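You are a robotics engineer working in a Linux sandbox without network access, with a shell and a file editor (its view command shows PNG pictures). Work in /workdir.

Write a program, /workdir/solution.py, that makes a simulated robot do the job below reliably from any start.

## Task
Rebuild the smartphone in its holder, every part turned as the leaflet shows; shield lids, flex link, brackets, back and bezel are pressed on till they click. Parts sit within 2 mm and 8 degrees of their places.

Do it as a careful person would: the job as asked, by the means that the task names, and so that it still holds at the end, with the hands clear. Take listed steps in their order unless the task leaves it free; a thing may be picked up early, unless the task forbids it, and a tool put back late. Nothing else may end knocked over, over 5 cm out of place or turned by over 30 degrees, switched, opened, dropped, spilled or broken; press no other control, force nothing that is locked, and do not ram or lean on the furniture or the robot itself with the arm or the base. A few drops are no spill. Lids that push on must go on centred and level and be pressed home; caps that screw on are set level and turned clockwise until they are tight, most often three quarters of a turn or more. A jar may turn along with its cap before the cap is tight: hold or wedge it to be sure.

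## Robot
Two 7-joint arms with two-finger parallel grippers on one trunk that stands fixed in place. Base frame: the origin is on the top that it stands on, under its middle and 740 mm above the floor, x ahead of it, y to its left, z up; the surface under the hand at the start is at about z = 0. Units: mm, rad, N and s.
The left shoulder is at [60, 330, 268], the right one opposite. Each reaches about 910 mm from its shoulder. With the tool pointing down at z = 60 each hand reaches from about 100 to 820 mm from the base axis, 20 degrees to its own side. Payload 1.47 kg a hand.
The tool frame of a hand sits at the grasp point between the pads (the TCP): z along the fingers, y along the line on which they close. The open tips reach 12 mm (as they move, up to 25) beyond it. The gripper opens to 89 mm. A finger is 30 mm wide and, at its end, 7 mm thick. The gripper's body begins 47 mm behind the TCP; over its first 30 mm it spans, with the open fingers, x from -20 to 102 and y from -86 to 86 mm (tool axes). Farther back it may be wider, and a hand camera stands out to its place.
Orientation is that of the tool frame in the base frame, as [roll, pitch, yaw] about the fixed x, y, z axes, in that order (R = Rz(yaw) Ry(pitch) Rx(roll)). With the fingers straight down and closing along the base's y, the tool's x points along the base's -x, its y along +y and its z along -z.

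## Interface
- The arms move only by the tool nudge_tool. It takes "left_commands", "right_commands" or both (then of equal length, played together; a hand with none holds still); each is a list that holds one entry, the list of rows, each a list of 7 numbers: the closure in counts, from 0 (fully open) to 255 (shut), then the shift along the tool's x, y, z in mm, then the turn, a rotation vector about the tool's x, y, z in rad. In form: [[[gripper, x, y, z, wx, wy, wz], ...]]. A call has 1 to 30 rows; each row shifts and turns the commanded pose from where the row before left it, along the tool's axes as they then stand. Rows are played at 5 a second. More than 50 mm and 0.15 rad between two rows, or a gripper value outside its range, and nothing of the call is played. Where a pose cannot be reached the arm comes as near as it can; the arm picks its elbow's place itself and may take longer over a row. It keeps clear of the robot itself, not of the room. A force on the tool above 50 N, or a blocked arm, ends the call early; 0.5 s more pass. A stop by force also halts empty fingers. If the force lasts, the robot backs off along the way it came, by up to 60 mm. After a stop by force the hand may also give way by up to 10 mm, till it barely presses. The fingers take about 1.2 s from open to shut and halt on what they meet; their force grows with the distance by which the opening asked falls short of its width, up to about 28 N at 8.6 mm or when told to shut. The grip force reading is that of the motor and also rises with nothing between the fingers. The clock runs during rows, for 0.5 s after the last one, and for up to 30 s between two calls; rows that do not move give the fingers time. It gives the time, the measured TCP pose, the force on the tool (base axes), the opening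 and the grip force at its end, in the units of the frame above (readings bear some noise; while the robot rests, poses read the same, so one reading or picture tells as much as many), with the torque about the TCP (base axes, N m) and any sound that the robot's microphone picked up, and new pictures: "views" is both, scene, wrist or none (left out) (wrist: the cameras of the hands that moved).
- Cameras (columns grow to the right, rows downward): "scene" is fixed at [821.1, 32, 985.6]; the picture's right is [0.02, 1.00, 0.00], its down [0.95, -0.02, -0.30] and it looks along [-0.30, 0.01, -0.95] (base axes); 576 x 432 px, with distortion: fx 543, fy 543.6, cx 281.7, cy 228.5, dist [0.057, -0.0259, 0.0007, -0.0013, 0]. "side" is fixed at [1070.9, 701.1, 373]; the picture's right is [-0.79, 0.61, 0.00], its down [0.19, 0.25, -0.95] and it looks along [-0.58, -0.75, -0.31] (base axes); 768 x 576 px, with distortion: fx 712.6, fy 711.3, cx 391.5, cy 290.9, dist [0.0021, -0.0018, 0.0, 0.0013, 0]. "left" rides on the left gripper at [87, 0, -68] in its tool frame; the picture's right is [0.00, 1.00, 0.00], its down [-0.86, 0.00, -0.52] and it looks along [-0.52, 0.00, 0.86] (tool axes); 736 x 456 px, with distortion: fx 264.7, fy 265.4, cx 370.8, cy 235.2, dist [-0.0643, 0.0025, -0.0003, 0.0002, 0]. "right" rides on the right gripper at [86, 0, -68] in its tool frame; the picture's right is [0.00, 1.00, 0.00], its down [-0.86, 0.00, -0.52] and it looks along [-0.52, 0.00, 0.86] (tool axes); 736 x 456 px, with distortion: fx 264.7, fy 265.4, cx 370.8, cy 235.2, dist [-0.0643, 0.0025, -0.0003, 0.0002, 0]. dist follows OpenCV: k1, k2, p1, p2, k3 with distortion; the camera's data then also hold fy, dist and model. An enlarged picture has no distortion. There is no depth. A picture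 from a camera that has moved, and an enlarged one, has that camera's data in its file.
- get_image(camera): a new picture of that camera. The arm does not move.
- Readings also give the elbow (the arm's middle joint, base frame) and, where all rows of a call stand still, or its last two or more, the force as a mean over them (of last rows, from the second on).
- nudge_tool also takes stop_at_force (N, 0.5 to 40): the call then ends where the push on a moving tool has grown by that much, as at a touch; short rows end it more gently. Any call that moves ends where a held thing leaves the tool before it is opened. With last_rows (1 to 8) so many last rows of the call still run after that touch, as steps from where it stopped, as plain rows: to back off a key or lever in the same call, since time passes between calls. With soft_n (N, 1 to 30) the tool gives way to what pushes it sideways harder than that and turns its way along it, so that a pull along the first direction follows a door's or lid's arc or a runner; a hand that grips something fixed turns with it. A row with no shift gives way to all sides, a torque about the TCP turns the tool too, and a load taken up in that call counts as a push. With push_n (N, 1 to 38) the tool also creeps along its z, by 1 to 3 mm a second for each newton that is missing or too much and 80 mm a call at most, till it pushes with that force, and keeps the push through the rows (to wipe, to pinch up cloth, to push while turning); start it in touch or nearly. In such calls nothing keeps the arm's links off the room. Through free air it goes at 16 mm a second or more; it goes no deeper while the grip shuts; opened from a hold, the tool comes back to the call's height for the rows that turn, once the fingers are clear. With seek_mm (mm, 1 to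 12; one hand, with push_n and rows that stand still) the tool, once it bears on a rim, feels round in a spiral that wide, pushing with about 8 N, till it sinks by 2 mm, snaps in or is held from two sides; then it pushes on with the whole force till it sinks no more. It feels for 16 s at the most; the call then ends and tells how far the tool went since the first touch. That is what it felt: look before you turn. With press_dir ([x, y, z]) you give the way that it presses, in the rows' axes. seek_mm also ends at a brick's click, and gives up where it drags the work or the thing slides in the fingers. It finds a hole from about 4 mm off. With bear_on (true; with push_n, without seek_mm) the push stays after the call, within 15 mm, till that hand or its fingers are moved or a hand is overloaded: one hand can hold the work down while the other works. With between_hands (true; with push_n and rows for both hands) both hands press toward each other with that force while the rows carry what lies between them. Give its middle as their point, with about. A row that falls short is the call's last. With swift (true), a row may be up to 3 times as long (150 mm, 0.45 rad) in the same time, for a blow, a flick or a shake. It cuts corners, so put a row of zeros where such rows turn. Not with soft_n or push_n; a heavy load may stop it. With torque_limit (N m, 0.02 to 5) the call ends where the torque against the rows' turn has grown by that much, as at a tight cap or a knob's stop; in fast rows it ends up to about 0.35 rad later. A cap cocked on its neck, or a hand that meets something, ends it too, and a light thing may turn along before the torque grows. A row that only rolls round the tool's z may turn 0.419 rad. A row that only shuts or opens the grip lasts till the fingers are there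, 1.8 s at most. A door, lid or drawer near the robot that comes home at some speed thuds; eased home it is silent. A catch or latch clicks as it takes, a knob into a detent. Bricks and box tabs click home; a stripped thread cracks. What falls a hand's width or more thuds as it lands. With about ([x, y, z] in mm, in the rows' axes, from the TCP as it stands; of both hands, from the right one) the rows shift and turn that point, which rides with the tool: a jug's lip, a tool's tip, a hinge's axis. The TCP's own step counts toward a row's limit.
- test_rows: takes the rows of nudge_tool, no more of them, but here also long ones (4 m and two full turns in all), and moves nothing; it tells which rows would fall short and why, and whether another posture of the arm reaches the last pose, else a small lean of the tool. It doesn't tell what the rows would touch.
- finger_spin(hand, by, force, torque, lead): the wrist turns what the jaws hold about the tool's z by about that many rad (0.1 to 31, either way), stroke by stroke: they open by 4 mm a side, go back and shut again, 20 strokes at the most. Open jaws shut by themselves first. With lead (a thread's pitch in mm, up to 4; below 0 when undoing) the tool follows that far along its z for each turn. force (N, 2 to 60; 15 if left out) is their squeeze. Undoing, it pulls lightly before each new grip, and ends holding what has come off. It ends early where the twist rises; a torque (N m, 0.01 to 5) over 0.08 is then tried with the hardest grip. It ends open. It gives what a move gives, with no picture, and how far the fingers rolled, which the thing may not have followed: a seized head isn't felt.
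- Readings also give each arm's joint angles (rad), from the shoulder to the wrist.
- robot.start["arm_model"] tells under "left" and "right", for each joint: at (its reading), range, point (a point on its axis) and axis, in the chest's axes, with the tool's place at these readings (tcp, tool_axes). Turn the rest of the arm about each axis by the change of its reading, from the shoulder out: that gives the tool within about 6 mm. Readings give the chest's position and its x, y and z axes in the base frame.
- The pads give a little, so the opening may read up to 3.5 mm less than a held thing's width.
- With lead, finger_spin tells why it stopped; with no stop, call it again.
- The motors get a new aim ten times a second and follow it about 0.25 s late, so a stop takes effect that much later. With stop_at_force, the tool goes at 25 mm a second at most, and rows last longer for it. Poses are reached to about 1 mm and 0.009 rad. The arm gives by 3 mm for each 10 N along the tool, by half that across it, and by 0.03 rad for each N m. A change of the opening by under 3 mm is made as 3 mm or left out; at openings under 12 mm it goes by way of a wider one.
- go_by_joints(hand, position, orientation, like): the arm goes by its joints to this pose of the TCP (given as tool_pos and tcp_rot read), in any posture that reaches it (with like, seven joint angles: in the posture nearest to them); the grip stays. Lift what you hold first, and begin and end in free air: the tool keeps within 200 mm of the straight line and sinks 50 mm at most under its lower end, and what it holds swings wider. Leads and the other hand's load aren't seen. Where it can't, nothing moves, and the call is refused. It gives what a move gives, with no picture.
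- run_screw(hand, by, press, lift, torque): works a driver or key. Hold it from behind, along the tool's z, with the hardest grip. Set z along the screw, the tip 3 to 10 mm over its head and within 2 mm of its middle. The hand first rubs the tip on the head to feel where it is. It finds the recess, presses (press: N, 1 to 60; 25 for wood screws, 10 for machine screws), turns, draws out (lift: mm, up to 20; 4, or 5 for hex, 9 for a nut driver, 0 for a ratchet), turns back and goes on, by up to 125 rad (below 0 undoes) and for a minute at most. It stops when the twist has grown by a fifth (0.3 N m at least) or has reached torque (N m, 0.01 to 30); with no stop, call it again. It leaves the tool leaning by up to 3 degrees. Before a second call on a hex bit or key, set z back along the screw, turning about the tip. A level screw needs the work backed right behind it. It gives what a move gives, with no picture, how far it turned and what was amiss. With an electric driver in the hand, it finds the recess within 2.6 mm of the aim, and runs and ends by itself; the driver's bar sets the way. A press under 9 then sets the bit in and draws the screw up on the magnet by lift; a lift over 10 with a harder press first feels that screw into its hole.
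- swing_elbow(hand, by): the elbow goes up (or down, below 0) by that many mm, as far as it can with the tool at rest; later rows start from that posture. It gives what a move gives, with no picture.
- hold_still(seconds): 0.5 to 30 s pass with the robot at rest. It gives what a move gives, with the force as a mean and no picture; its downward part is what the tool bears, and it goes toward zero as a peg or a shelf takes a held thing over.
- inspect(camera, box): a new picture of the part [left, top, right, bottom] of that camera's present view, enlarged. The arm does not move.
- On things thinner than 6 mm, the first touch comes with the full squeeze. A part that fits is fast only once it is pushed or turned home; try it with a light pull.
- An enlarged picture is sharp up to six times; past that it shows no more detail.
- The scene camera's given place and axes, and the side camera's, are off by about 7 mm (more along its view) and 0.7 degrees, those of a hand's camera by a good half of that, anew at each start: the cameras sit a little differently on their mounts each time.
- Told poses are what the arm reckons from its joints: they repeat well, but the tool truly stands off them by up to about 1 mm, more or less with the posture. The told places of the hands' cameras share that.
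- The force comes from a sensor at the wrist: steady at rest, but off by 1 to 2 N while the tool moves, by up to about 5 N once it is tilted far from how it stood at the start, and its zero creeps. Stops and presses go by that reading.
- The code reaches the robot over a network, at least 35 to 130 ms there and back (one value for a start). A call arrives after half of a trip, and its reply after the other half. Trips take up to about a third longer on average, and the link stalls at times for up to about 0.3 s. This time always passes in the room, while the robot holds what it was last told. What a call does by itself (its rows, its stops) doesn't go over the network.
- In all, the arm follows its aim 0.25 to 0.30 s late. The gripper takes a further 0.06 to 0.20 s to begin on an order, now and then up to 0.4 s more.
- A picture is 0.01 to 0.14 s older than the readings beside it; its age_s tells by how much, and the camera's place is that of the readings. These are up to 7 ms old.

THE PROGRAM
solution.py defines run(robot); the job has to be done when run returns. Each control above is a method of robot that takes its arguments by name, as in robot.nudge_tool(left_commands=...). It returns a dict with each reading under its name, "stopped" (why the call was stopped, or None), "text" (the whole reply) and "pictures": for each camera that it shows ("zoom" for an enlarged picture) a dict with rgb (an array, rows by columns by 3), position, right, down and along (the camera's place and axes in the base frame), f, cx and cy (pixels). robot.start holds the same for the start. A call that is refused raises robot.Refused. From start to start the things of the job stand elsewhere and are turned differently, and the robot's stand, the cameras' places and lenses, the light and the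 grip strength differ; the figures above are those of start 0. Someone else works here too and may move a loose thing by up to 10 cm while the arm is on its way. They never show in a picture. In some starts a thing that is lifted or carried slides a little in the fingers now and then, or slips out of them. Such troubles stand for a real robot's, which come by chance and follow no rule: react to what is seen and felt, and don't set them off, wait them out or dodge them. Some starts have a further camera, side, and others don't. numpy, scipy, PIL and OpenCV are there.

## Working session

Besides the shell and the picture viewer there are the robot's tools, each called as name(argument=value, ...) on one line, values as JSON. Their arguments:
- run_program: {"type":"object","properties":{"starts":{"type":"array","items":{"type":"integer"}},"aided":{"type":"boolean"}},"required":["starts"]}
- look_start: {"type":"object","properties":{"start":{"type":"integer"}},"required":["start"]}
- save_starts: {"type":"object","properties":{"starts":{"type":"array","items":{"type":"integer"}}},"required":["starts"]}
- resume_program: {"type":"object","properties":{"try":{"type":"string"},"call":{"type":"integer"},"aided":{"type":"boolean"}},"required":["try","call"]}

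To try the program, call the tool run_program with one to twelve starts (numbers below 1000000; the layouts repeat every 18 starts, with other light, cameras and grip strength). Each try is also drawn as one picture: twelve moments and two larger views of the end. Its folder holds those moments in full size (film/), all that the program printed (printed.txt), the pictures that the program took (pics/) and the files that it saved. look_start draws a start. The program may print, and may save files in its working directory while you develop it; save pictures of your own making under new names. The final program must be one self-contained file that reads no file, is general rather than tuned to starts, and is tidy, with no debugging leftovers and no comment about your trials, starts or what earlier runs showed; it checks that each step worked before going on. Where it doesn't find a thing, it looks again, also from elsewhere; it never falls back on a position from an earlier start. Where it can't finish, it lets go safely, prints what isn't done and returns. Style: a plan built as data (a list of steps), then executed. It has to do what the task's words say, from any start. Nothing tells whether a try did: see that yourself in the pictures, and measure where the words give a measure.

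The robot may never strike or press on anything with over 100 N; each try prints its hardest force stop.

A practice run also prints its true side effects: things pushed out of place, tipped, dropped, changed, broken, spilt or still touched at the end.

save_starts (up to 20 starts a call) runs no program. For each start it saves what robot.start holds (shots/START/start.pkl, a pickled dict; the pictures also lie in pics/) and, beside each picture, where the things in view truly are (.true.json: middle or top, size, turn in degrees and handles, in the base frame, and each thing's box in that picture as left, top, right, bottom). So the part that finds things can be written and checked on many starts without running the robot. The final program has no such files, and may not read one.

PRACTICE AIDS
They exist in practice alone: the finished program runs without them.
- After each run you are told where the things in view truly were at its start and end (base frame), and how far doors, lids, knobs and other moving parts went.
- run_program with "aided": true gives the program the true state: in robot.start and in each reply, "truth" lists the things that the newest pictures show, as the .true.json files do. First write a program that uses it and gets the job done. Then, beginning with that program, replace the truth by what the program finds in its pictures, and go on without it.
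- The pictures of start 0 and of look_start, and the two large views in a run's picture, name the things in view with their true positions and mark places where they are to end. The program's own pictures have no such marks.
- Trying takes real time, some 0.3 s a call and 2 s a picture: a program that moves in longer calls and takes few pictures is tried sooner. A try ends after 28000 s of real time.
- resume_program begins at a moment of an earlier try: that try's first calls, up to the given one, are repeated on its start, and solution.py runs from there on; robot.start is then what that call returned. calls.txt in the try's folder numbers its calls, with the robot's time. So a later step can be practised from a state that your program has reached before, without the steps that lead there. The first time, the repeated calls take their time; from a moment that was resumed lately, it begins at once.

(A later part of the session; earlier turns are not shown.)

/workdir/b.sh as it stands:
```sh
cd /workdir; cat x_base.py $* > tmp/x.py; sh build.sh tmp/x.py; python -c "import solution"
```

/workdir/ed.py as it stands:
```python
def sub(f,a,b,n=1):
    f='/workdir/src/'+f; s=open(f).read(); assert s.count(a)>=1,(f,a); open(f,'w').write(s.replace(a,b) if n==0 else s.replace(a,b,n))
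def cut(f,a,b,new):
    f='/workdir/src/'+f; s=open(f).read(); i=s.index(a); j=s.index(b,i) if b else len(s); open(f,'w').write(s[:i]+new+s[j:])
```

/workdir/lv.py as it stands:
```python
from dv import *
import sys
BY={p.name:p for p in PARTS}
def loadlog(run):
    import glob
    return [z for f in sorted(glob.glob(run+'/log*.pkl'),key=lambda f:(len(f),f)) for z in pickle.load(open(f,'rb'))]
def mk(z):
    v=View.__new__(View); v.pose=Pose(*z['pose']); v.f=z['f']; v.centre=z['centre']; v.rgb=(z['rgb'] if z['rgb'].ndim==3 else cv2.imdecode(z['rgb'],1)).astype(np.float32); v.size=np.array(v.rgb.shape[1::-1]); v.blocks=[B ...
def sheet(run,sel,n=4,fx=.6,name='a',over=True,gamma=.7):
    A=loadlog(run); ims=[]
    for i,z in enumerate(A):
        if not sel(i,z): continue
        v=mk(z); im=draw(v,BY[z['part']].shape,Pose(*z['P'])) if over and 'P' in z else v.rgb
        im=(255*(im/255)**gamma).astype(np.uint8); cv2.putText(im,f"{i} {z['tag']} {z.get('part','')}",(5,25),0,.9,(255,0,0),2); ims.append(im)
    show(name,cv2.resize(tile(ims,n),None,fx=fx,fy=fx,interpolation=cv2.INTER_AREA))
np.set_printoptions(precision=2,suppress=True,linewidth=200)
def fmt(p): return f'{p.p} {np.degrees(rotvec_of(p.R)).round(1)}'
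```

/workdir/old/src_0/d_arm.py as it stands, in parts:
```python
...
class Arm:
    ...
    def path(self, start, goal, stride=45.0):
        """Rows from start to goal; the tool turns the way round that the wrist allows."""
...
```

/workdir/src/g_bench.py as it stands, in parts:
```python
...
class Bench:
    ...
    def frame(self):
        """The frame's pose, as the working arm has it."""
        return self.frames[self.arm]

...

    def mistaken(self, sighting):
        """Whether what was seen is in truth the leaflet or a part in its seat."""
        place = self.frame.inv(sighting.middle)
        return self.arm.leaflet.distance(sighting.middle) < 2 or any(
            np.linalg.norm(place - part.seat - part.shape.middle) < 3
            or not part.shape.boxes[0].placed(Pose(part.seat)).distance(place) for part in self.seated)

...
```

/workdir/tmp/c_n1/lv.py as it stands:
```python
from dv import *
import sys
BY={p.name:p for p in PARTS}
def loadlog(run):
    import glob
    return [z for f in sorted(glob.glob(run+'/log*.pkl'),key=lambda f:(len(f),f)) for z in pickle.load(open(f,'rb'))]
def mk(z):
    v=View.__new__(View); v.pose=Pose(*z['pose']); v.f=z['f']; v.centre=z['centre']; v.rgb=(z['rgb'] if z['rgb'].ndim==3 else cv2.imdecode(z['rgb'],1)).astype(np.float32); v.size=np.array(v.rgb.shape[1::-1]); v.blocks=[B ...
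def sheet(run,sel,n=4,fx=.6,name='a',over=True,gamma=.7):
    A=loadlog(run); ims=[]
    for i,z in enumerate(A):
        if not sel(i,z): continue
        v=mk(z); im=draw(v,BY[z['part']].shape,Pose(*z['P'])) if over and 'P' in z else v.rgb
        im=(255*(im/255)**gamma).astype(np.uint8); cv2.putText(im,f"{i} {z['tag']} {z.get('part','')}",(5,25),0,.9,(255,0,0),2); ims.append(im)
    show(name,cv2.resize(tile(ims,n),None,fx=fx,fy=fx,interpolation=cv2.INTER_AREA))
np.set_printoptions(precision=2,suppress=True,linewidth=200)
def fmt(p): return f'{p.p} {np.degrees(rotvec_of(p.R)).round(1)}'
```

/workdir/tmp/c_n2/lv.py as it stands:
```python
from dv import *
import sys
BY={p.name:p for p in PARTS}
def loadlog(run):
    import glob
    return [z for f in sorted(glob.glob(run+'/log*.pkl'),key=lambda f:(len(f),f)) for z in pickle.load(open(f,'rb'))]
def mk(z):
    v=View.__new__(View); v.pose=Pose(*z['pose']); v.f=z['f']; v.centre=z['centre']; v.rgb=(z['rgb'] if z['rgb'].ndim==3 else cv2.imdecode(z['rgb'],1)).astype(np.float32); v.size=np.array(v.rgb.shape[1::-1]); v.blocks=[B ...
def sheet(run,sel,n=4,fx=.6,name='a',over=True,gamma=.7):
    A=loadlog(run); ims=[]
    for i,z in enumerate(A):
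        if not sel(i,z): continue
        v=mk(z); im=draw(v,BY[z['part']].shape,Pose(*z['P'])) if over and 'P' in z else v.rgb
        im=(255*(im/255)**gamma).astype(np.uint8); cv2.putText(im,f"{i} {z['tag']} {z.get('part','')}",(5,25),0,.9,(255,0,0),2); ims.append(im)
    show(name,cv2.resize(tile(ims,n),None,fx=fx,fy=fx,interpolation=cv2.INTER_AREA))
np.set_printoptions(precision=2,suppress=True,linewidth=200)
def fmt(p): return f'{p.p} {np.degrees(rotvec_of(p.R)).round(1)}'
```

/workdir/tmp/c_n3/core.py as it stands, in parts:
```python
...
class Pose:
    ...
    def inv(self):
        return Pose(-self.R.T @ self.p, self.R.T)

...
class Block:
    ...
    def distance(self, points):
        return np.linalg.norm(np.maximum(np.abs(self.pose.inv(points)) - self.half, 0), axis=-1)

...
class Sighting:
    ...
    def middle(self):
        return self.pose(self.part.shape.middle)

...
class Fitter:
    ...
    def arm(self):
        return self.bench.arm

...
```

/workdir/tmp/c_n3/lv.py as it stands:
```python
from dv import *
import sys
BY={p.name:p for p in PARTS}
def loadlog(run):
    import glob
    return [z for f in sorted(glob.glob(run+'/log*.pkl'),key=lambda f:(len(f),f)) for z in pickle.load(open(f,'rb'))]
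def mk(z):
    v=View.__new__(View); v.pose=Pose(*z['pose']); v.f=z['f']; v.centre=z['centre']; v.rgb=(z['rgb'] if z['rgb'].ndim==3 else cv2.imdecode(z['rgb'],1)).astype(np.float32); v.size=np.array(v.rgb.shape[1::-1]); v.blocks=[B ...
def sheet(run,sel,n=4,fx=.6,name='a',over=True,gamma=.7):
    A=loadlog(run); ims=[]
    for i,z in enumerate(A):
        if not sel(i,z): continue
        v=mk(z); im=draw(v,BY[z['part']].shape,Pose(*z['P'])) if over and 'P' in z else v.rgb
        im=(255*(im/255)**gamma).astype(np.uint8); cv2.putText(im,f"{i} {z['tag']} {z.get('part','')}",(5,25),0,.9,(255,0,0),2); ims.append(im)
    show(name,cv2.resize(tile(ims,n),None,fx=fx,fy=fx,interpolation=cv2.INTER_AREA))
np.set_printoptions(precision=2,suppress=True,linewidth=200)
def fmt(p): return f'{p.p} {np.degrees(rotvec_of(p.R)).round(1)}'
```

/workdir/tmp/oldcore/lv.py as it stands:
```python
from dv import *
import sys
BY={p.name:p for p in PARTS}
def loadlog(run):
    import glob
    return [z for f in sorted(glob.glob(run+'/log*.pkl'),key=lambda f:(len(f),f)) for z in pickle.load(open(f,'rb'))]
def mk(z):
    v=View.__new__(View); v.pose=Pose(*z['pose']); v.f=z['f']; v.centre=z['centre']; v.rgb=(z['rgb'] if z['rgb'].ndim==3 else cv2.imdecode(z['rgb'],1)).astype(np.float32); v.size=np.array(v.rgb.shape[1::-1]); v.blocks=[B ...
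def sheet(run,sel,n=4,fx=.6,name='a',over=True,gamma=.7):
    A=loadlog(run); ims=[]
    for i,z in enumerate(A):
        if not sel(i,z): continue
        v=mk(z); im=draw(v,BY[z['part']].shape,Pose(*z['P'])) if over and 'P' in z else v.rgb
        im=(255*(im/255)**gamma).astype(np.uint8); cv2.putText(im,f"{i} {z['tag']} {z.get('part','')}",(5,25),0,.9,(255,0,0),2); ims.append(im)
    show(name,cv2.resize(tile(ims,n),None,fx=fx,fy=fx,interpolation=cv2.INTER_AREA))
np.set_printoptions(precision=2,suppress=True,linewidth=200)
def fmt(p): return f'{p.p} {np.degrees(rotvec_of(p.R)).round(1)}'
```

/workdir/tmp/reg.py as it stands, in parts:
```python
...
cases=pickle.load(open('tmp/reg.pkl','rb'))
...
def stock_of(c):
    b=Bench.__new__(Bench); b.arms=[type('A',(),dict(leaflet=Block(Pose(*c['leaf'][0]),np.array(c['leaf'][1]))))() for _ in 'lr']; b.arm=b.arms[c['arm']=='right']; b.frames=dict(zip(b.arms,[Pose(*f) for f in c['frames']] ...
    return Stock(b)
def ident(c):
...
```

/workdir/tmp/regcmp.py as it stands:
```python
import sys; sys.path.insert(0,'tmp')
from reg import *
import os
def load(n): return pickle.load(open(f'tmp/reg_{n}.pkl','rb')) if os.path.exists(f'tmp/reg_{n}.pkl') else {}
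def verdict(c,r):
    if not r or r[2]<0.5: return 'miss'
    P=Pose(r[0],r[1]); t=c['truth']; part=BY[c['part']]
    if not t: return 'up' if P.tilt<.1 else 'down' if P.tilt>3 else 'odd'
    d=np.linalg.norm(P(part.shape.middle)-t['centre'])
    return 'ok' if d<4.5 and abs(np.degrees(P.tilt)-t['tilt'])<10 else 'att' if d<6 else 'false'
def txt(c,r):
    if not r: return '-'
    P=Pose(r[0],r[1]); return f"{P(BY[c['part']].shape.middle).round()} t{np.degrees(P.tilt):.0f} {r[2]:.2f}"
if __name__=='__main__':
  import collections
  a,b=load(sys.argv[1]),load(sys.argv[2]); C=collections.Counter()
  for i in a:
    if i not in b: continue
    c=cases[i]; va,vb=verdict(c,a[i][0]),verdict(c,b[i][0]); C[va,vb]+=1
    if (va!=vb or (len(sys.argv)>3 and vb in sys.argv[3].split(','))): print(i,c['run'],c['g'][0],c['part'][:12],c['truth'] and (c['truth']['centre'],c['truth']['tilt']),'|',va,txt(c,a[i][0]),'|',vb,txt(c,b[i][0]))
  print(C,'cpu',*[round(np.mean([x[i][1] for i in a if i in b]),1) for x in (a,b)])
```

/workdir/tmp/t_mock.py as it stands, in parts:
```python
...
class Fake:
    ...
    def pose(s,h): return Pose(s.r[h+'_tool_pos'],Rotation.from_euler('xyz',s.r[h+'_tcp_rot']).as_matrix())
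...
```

```bash
cd /workdir && cat src/j_plan.py x_flip.py x_base.py x_none.py x_drop.py
```

```text
# ---------------------------------------------------------------- the plan

def make_plan(bench, stock):
    """The job as a list of steps: what each achieves, how often it is tried, and its action with the arguments."""
    def fit_part(part):
        for _ in range(3):
            if Fitter(bench, stock, part).run():
                return
            review()
        raise Setback("it does not go into its seat")

    def review():
        displaced = bench.displaced()
        for part in displaced:
            bench.seated.remove(part)
            stock.expect(part, bench.frame @ Pose(part.seat))
        for part in displaced:
            fit_part(part)

    plan = [("find the leaflet", 1, bench.find_leaflet), ("find the holder", 2, bench.find_holder)]
    for arm in bench.arms:
        plan += [(f"gauge the {arm.side} camera", 3, bench.calibrate, arm.side),
                 (f"gauge the {arm.side} finger tips", 3, bench.gauge_tips)]
        plan += [("survey the table", 2, stock.survey, y) for y in STATIONS if y * arm.sign > 0]
    for panel in LEAFLET:
        plan += [(f"fit the {part.name}", 1, fit_part, part) for part in panel]
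        if BACK not in panel and BEZEL not in panel:
            plan.append(("check the parts in the frame", 1, review))
    return plan


def carry_out(step):
    """Gives what went wrong at the last try, or None when the step is done."""
    _, tries, action, *arguments = step
    trouble = None
    for _ in range(tries):
        try:
            return action(*arguments)
        except Setback as setback:
            trouble = setback
            log('STEP SETBACK', setback)  # DEV
    return trouble


def withdraw(bench):
    """Set down whatever a hand holds, and park both."""
    for arm in sorted(bench.arms, key=lambda each: each is not bench.arm):
        if arm.holding:
            arm.feel(arm.tip_height + 2)
            arm.grip(arm.width + 6)
        try:
            bench.park(arm)
        except Setback:
            arm.rise(100)


def run(robot):
    bench = Bench(robot)
    plan = make_plan(bench, Stock(bench))
    for number, step in enumerate(plan):
        trouble = carry_out(step)
        if trouble:
            print(f"Could not {step[0]}: {trouble}.")
            print("Not done:", "; ".join(dict.fromkeys(later[0] for later in plan[number:])))
            break
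    else:
        print("The phone is rebuilt.")
    withdraw(bench)

# practice only: turn parts upside down, then let the recovery turn them back
FLIP=[False]
def flipper(part):
    b=part.bodies[0]; m=Pose((0,0,(b.z0+b.z1)/2)); return m@Pose(R=turn(np.pi*Y))@m.inv
_rough=rough_grasps
def rough_grasps(part,depth,pose,bearing):
    if not FLIP[0]: yield from _rough(part,depth,pose,bearing); return
    F=flipper(part)
    for g in _rough(part,depth,pose@F,bearing):
        g.tool=F@g.tool; yield g
_tumble=Fitter.tumble
def tumble(self,tool):
    h=self.held
    if FLIP[0]: self.held=h@flipper(self.part)
    try: return _tumble(self,tool)
    finally: self.held=h
Fitter.tumble=tumble
def exercise(bench,stock,part):
    f=Fitter(bench,stock,part); f.upsets=3; FLIP[0]=True; wary=0; steps=[0,0]
    while steps[not FLIP[0]]<6:
        try:
            if wary: f.let_go()
            log('==',part.name,snap(f))
            found=stock.seek(part,wary)
            if not found: break
            s,views=found
            if FLIP[0] and s.pose.tilt>2.9: FLIP[0]=False; log('FLIPPED',part.name,steps); stock.stands.pop(part,None)
            if not FLIP[0] and s.pose.tilt<.07: log('RIGHTED',part.name,steps); print('righted',part.name,steps); return
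            steps[not FLIP[0]]+=1
            f.advance(s,views); wary=0
        except Setback as e: wary+=1; log('SETBACK',e)
    print('FAILED',part.name,steps); log('FAILED',part.name,steps); FLIP[0]=False
    with suppress(Setback): f.let_go()
_plan=make_plan
def make_plan(bench,stock):
    st=bench.arm.robot.start; rng=np.random.default_rng(int(abs(st['left_tool_pos'][0]*1000+st['right_tool_pos'][1]*77))+SEED)
    W={BEZEL:9,SILVER_BRACKET:5,BLACK_BRACKET:5,FLEX:5,BATTERY:3,MAIN_BOARD:3,CHARGING_BOARD:2,SMALL_LID:2,LARGE_LID:2,BACK:1.5}
    p=np.array([*W.values()]); ch=[[*W][i] for i in rng.choice(len(W),3,False,p/p.sum())]
    return [s for s in _plan(bench,stock) if not s[0].startswith(('fit','check'))]+[('x',1,exercise,bench,stock,q) for q in ch]
_searches=Stock.searches
Stock.searches=lambda s,p,l:_searches(s,p,l)[:3]
CAP[0]=3600


import pickle,time,sys,re
np.set_printoptions(precision=2,suppress=True,linewidth=200)
def fmt(p): return f'{p.p} {np.degrees(rotvec_of(p.R)).round(1)}'
LOG=[]
OUT=[]
def say(*a,**k):
    if not OUT: OUT.append(open('log.txt','w'))
    print(*a,**k,file=OUT[0],flush=True)
BACKS=[]
def log(*a):
    if 'SETBACK' in str(a[0]) or a[0]=='DROP': BACKS.append((SNAPS[-1]['part'][:8] if SNAPS else '')+':'+str(a[1])[-22:])
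    say(*[re.sub(r'array\(|np.float64\(','(',str(x)) for x in a])
def keep(tag,v,**k):
    LOG.append(dict(tag=tag,rgb=cv2.imencode('.jpg',np.clip(v.rgb,0,255).astype(np.uint8),[1,92])[1],pose=(v.pose.p,v.pose.R),f=v.f,centre=v.centre,tool=(v.tool.p,v.tool.R),blocks=[(b.pose.p,b.pose.R,b.half) for b in v.blocks],**{n:(x.p,x.R) if isinstance(x,Pose) else x for n,x in k.items()}))
    if tag not in('zoom',): say(f'[{len(LOG)-1}]',end='')
SEEN=set()
def odd(r):
    for l in r['text'].split('\n'):
        if not re.match(r'(t:|left_|right_|chest|truth|(left|right) joints allow)',l) and 'changed by as much as was asked' not in l:
            k=re.sub(r'[-\d.]+','#',l)
            if k not in SEEN or re.search('heard|leant|left the tool|stopped|short',l): SEEN.add(k); say('      TEXT',r.get('t'),l[:300])
SNAPS=[]
def pp(p): return (p.p.tolist(),p.R.tolist())
def snap(f):
    b,s=f.bench,f.stock; t=max(a.reply.get('t',0) for a in b.arms)
    SNAPS.append(dict(t=t,part=f.part.name,arm=b.arm.side,arms=[(pp(a.camera),float(a.zoom),float(a.tip_error),pp(b.frames[a])) for a in b.arms],leaf=(pp(b.arm.leaflet.pose),b.arm.leaflet.half.tolist()),
      seated=[p.name for p in b.seated],leads=[(l.part.name,pp(l.pose),float(l.score)) for l in s.leads],stands={p.name:pp(q) for p,q in s.stands.items()},bare=[(p.tolist(),float(r)) for p,r in s.bare]))
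    return t
real_run=run
def run(robot):
    t0=time.time(); c0=time.process_time()
    try: real_run(robot)
    finally: [pickle.dump(LOG[i:i+400],open(f'log{i//400}.pkl','wb')) for i in range(0,len(LOG),400)]; pickle.dump(SNAPS,open('snaps.pkl','wb')); print('real',round(time.time()-t0),'cpu',round(time.process_time()-c0),len(BACKS),'setbacks',*BACKS[:6],sep=' | ')
TRUTH=[]; T0=[time.time()]; CAP=[7000]
class Spy:
    def __init__(s,r): s.r=r
    def __getattr__(s,n): return getattr(s.r,n)
    def inspect(s,**k):
        if time.time()-T0[0]>CAP[0]: raise RuntimeError('practice time cap')
        r=s.r.inspect(**k); TRUTH[:]=r.get('truth') or []
        if isinstance(r.get('truth'),dict): TRUTH[:]=r['truth'].get('things',[])
        return r
_keep=keep; LASTT={}
def keep(tag,v,**k):
    _keep(tag,v,**k)
    if tag in('comb','close','after') and 'part' in k:
        t=next((t for t in TRUTH if k['part'] in t['name']),None)
        if t: LOG[-1]['truth']=t
        s=t and f"{t['centre']} tilt {t['tilt']} yaw {t['yaw']}"
        if TRUTH and tag!='after' and LASTT.get(k['part'])!=s: LASTT[k['part']]=s; say(' truth',s)
_run0=run
def run(robot): T0[0]=time.time(); _run0(Spy(robot))


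# practice only: let go of parts on the way, to exercise the recovery
RNG=None; DROPS={}
_carry=Fitter.carry
def carry(self,goal,low):
    global RNG
    arm=self.arm
    if RNG is None: RNG=np.random.default_rng(int(abs(arm.robot.start['left_tool_pos'][0]*1000+arm.robot.start['right_tool_pos'][1]*77+arm.camera.p[0]*1e4))+SEED)
    if self.bench.on_holder(goal.p) and not DROPS.get(self.part) and RNG.random()<RATE:
        DROPS[self.part]=1
        a,b=raised(arm.aim),raised(goal); t=RNG.uniform(.25,1.0); d=unit(b.p-a.p)
        mid=a.moved(t*(b.p-a.p)-40*d,t*rotvec_of(b.R@a.R.T))
        if RNG.random()<TILT:
            for p in RNG.permutation([-1.1,-.9,-.7]):
                m2=raised(mid@Pose(R=turn(-p*Y))); m2=m2.moved(max(0,40-self.part.shape.bounds(m2@self.held).corners()[:,2].min())*Z)
                if arm.strain(m2)<3: mid=m2; break
        if arm.strain(mid)<5:
            _carry(self,mid,mid); o=arm.opening
            arm.play([mid.moved(k*15*d) for k in (1,2,3)],still=2,openings=(o,min(FULL_WIDTH,arm.width+5)))
            pose=arm.pose@self.held
            self.stock.expect_near(self.part,pose.p)
            log('DROP',self.part.name,round(t,2),self.bench.frame.inv(pose.p))
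            raise Setback('dropped for practice')
    _carry(self,goal,low)
Fitter.carry=carry

ATTEMPTS=10
_carry_out=carry_out
def carry_out(step):
    t=_carry_out(step)
    if t and step[0].startswith('fit') and 'main board' not in step[0]:
        log('GAVE UP',step[0],t); print('gave up',step[0],t); return None
    return t
_searches=Stock.searches
Stock.searches=lambda s,p,l:_searches(s,p,l)[:10]
```

```bash
cd /workdir && sleep 560; cat tmp/rg1.log tmp/rg2.log | tail; ls -la tmp/n3_* tmp/n2_*
```

```text
ls: cannot access 'tmp/n3_*': No such file or directory
ls: cannot access 'tmp/n2_*': No such file or directory
```

```bash
cd /workdir; cat tmp/reg.py | head -60; ps aux | grep 'tmp/reg.py' | grep -v grep | head; ls -lat tmp | head -20
```

```text
"""usage: reg.py OUT kinds [stride] [parts]"""
from lv import *
import time,types
cases=pickle.load(open('tmp/reg.pkl','rb'))
def kind(c):
    t=c['truth']; near=t and np.hypot(*(np.array(t['centre'])-c['place'])[:2])<16
    return 'none' if not t else ('odd' if t['tilt']>4 else 'flat') if near else 'far'
def stock_of(c):
    b=Bench.__new__(Bench); b.arms=[type('A',(),dict(leaflet=Block(Pose(*c['leaf'][0]),np.array(c['leaf'][1]))))() for _ in 'lr']; b.arm=b.arms[c['arm']=='right']; b.frames=dict(zip(b.arms,[Pose(*f) for f in c['frames']])); b.seated=[BY[n] for n in c['seated']]
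    return Stock(b)
def ident(c):
    st=stock_of(c); b=st.bench; part=BY[c['part']]; V=[mk(z) for z in c['views']]; place=c['place']
    blocks=b.built(b.frame) if b.on_holder(place,30) else []
    if hasattr(st,'identify'):
        f=st.identify(V[:2],[part],place,blocks,not part.shape.marks)
        if len(V)>2 and not (part in f and f[part].score>.76 and part.shape.marks): f=st.identify(V,[part],place,blocks,True)
    else:
        for n,leans in ((2,(0,)),(3,(0,*odd_leans(part)))):
            if n>len(V): break
            f=st.weigh([s for lean in leans for s in recognise(V[:n],part,place,14,(lean,),blocks) if not b.has_seated(s)],V[:n],blocks)
            if part in f and f[part].score>.76: break
    return f.get(part),V
if __name__=='__main__':
    out={}; kinds=sys.argv[2].split(','); stride=int(sys.argv[3]) if len(sys.argv)>3 else 1
    sel=[i for i,c in enumerate(cases) if kind(c) in kinds and (len(sys.argv)<5 or any(p in c['part'] for p in sys.argv[4].split(',')))][::stride]
    for i in sel:
        t0=time.process_time(); s,_=ident(cases[i])
        out[i]=(s and (s.pose.p,s.pose.R,s.score),time.process_time()-t0)
        pickle.dump(out,open(f'tmp/reg_{sys.argv[1]}.pkl','wb'))
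total 124372
-rw-r--r-- 1 agent agent     17292 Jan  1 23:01 reg_n3_flat.pkl
-rw-r--r-- 1 agent agent      7655 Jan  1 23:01 reg_n3_none.pkl
drwxr-xr-x 6 agent agent      4096 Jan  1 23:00 .
-rw-r--r-- 1 agent agent     26191 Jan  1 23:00 reg_n3_odd.pkl
-rw-r--r-- 1 agent agent     20678 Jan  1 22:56 reg_n3_far.pkl
-rw-r--r-- 1 agent agent         0 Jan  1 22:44 rg1.log
-rw-r--r-- 1 agent agent         0 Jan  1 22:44 rg2.log
drwxr-xr-x 2 agent agent      4096 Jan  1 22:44 c_n3
-rw-r--r-- 1 agent agent       654 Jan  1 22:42 dbg.py
-rw-r--r-- 1 agent agent      1798 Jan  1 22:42 reg.py
-rw-r--r-- 1 agent agent 113063470 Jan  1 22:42 reg.pkl
-rw-r--r-- 1 agent agent      1491 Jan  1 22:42 mkreg.py
-rw-r--r-- 1 agent agent      5039 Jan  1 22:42 x.py
-rw-r--r-- 1 agent agent      2389 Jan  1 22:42 e.py
-rw-r--r-- 1 agent agent   1108888 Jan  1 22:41 a.png
-rw-r--r-- 1 agent agent     31604 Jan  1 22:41 reg_n2_none.pkl
-rw-r--r-- 1 agent agent      2838 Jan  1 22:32 reg_n3_j.pkl
-rw-r--r-- 1 agent agent     26363 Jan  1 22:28 reg_n2_flat.pkl
-rw-r--r-- 1 agent agent     26071 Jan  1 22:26 reg_n2_odd.pkl
```

```bash
cd /workdir && sleep 200; python tmp/regcmp.py n2_odd n3_odd miss,false,att 2>&1 | tail -30; python tmp/regcmp.py n2_far n3_far false 2>&1 | tail; python tmp/regcmp.py n2_flat n3_flat miss,false,att 2>&1 | tail -12
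```

```text
149 039_start3 143 antenna ([630.0, -243.0, 5.0], 15) | att [ 630. -243.    8.] t0 0.94 | att [ 630. -243.    8.] t0 0.91
211 040_start0 114 earpiece ([474.0, 38.0, 9.0], 90) | att [474.  38.   9.] t102 0.58 | att [474.  38.   9.] t102 0.58
220 040_start0 156 earpiece ([474.0, 38.0, 9.0], 90) | att [473.  38.   9.] t102 0.67 | att [473.  38.   9.] t102 0.68
786 040_start5 262 wide camera ([688.0, 15.0, 3.0], 180) | att [688.  15.   4.] t169 0.62 | att [688.  15.   4.] t169 0.63
987 040_start8 287 headphone ja ([532.0, -1.0, 19.0], 180) | miss [533.  -0.  20.] t158 0.49 | att [533.  -0.  20.] t158 0.52
988 040_start8 290 headphone ja ([532.0, -1.0, 19.0], 180) | miss [531.   2.  17.] t80 0.44 | ok [532.  -0.  19.] t180 0.83
990 040_start8 296 headphone ja ([532.0, -1.0, 19.0], 180) | miss [532.   1.  18.] t84 0.44 | miss [532.   1.  18.] t84 0.49
992 040_start8 302 headphone ja ([532.0, -1.0, 19.0], 180) | att [532.  -1.  23.] t130 0.60 | att [532.  -1.  23.] t130 0.60
1023 040_start9 120 headphone ja ([546.0, -46.0, 32.0], 18) | att [546. -47.  33.] t0 0.77 | att [546. -47.  33.] t0 0.76
Counter({('ok', 'ok'): 126, ('att', 'att'): 6, ('miss', 'att'): 1, ('miss', 'ok'): 1, ('miss', 'miss'): 1}) cpu 6.6 6.7
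Counter({('miss', 'miss'): 108, ('ok', 'ok'): 2}) cpu 6.4 6.1
Counter({('ok', 'ok'): 136}) cpu 1.0 1.0
```

```bash
cd /workdir && pkill -f 'tmp/reg.py' ; cat > tmp/q.py <<'E'
import sys; sys.path.insert(0,'tmp'); sys.argv=['x']
from reg import *
for i in (287,524):
    c=cases[i]; s,_=ident(c); print(i,c['part'],c['place'].round(),s and (s.middle.round(),round(s.score,2),round(np.degrees(s.pose.tilt))))
E
PYTHONPATH=$PYTHONPATH:. python tmp/q.py; sh b.sh x_none.py; python chk.py; PYTHONPATH=$PYTHONPATH:. timeout 500 python tmp/t_mock.py 2>&1 | tail -30
```

```text
287 silver bracket [ 278. -143.   16.] (array([ 269., -135.,    9.]), np.float64(0.51), 74)
524 silver bracket [ 268. -166.   16.] None
unknown attrs ['Refused', 'exc_info', 'go_by_joints', 'nudge_tool', 'process_time', 'sliding_window_view', 'start', 'stride_tricks', 'sub', 'time']
unused []
===== main board 180
 choose left costs [3.1] 3.1 w 54.0 tool [  0.     9.8  -20.24] [ 18.  -18.   88.7] seat False lift 0.0 0.0 tips True
[6]  cpu 0.4
 aside 15.84 [597.  392.4  28.1] [134.  -25.8  96.7] [-90.99  36.41  -0.  ]
  down False [ 0.  0. -8.] [0. 0. 0.] [ 0.57  0.62 -0.9   2.44  2.44  1.32 -2.57]
  swept None
  cpu 1.6
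===== silver bracket 90
 choose left costs [0.5] 0.5 w 59.39999999999998 tool [ 0.   20.03 12.7 ] [ 69.3 -69.3  69.3] seat False lift 0.0 0.0 tips True
[7]  cpu 0.3
 aside 6.5 [542.23 399.76  28.05] [134.3 -25.3  96.9] [-0.  0. -0.]
  down False [ 0.  0. -8.] [0. 0. 0.] [ 0.5   0.49 -0.9   2.59  2.35  1.34 -2.7 ]
  cpu 1.3
===== silver bracket 180
 choose left costs [3.0] 3.0 w 59.39999999999998 tool [  0.     0.   -17.39] [ 0. -0. 90.] seat False lift 0.0 0.0 tips False
[8]  cpu 0.3
 aside 10.27 [557.   394.    29.99] [179.6  11.5   0. ] [-0. -0.  0.]
  down False [ 0.  0. -8.] [0. 0. 0.] [ 0.16  0.33 -0.3   2.11  0.15  0.72 -0.1 ]
  cpu 0.9
===== back 0
 choose left costs [16.99, 14.17, 15.83] SHOVE [407.34  88.15  30.01] [ 127.5 -127.     0. ] [497.34  88.51  30.01]
[9]  cpu 3.8
  shoved [90.    0.36  0.  ] 0.0 None
  cpu 3.8
===== small shield lid 0
 choose left costs [0.55, 0.02] 2.04 w 11 tool [ 9.   -0.   24.75] [180.  -0.   0.] seat True lift 0.0 -3.6 tips False
[10]  cpu 2.1
 aside 7.68 [397.58 223.28  29.99] [177.9 -27.5   0. ] [-0. -0. -0.]
  down False [ 0.  0. -8.] [0. 0. 0.] [ 0.31 -0.1   0.    2.65  0.    0.59 -0.  ]
  cpu 2.6
```

```bash
cd /workdir && cat > tmp/e.py <<'E'
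from ed import *
sub('g_bench.py','''    def mistaken(self, sighting):
        """Whether what was seen is in truth the leaflet or a part in its seat."""
        place = self.frame.inv(sighting.middle)
        return self.arm.leaflet.distance(sighting.middle) < 2 or any(''','''    def behind_leaflet(self, place):
        across, _, out = self.arm.leaflet.pose.inv(place)
        return abs(across) < self.arm.leaflet.half[0] + 30 and out < self.arm.leaflet.half[2] + 2

    def mistaken(self, sighting):
        """Whether what was seen is in truth the leaflet or a part in its seat."""
        place = self.frame.inv(sighting.middle)
        return self.behind_leaflet(sighting.middle) or any(''')
E
PYTHONPATH=$PYTHONPATH:. python tmp/e.py; sh b.sh x_none.py; PYTHONPATH=$PYTHONPATH:. python tmp/q.py; cat > tmp/q2.py <<'E'
import sys; sys.path.insert(0,'tmp'); sys.argv=['x']
from reg import *
# smallest margin of true parts in front of the leaflet
m=[]
for i,c in enumerate(cases):
    t=c['truth']
    if t:
        b=stock_of(c).bench; q=b.arm.leaflet.pose.inv(np.array(t['centre'],float))
        if abs(q[0])<240: m.append((round(q[2]-4,1),c['part'],c.get('run')))
print(sorted(set(m))[:8])
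E
PYTHONPATH=$PYTHONPATH:. python tmp/q2.py
```

```text
287 silver bracket [ 278. -143.   16.] None
524 silver bracket [ 268. -166.   16.] None
[(np.float64(25.5), 'earpiece', '040_start8'), (np.float64(27.4), 'main camera', '039_start17'), (np.float64(28.8), 'wide camera', '040_start7'), (np.float64(29.7), 'earpiece', '040_start12'), (np.float64(31.0), 'antenna', '040_start15'), (np.float64(33.3), 'main camera', '040_start16'), (np.float64(33.5), 'main camera', '039_start16'), (np.float64(34.3), 'wide camera', '039_start17')]
```

```bash
cd /workdir; ps aux | grep python | grep -v grep | wc -l; tail -5 solution.py | cut -c1-100
```

```text
1
        s=t and f"{t['centre']} tilt {t['tilt']} yaw {t['yaw']}"
        if TRUTH and tag!='after' and LASTT.get(k['part'])!=s: LASTT[k['part']]=s; say(' truth',s)
_run0=run
def run(robot): T0[0]=time.time(); _run0(Spy(robot))
```

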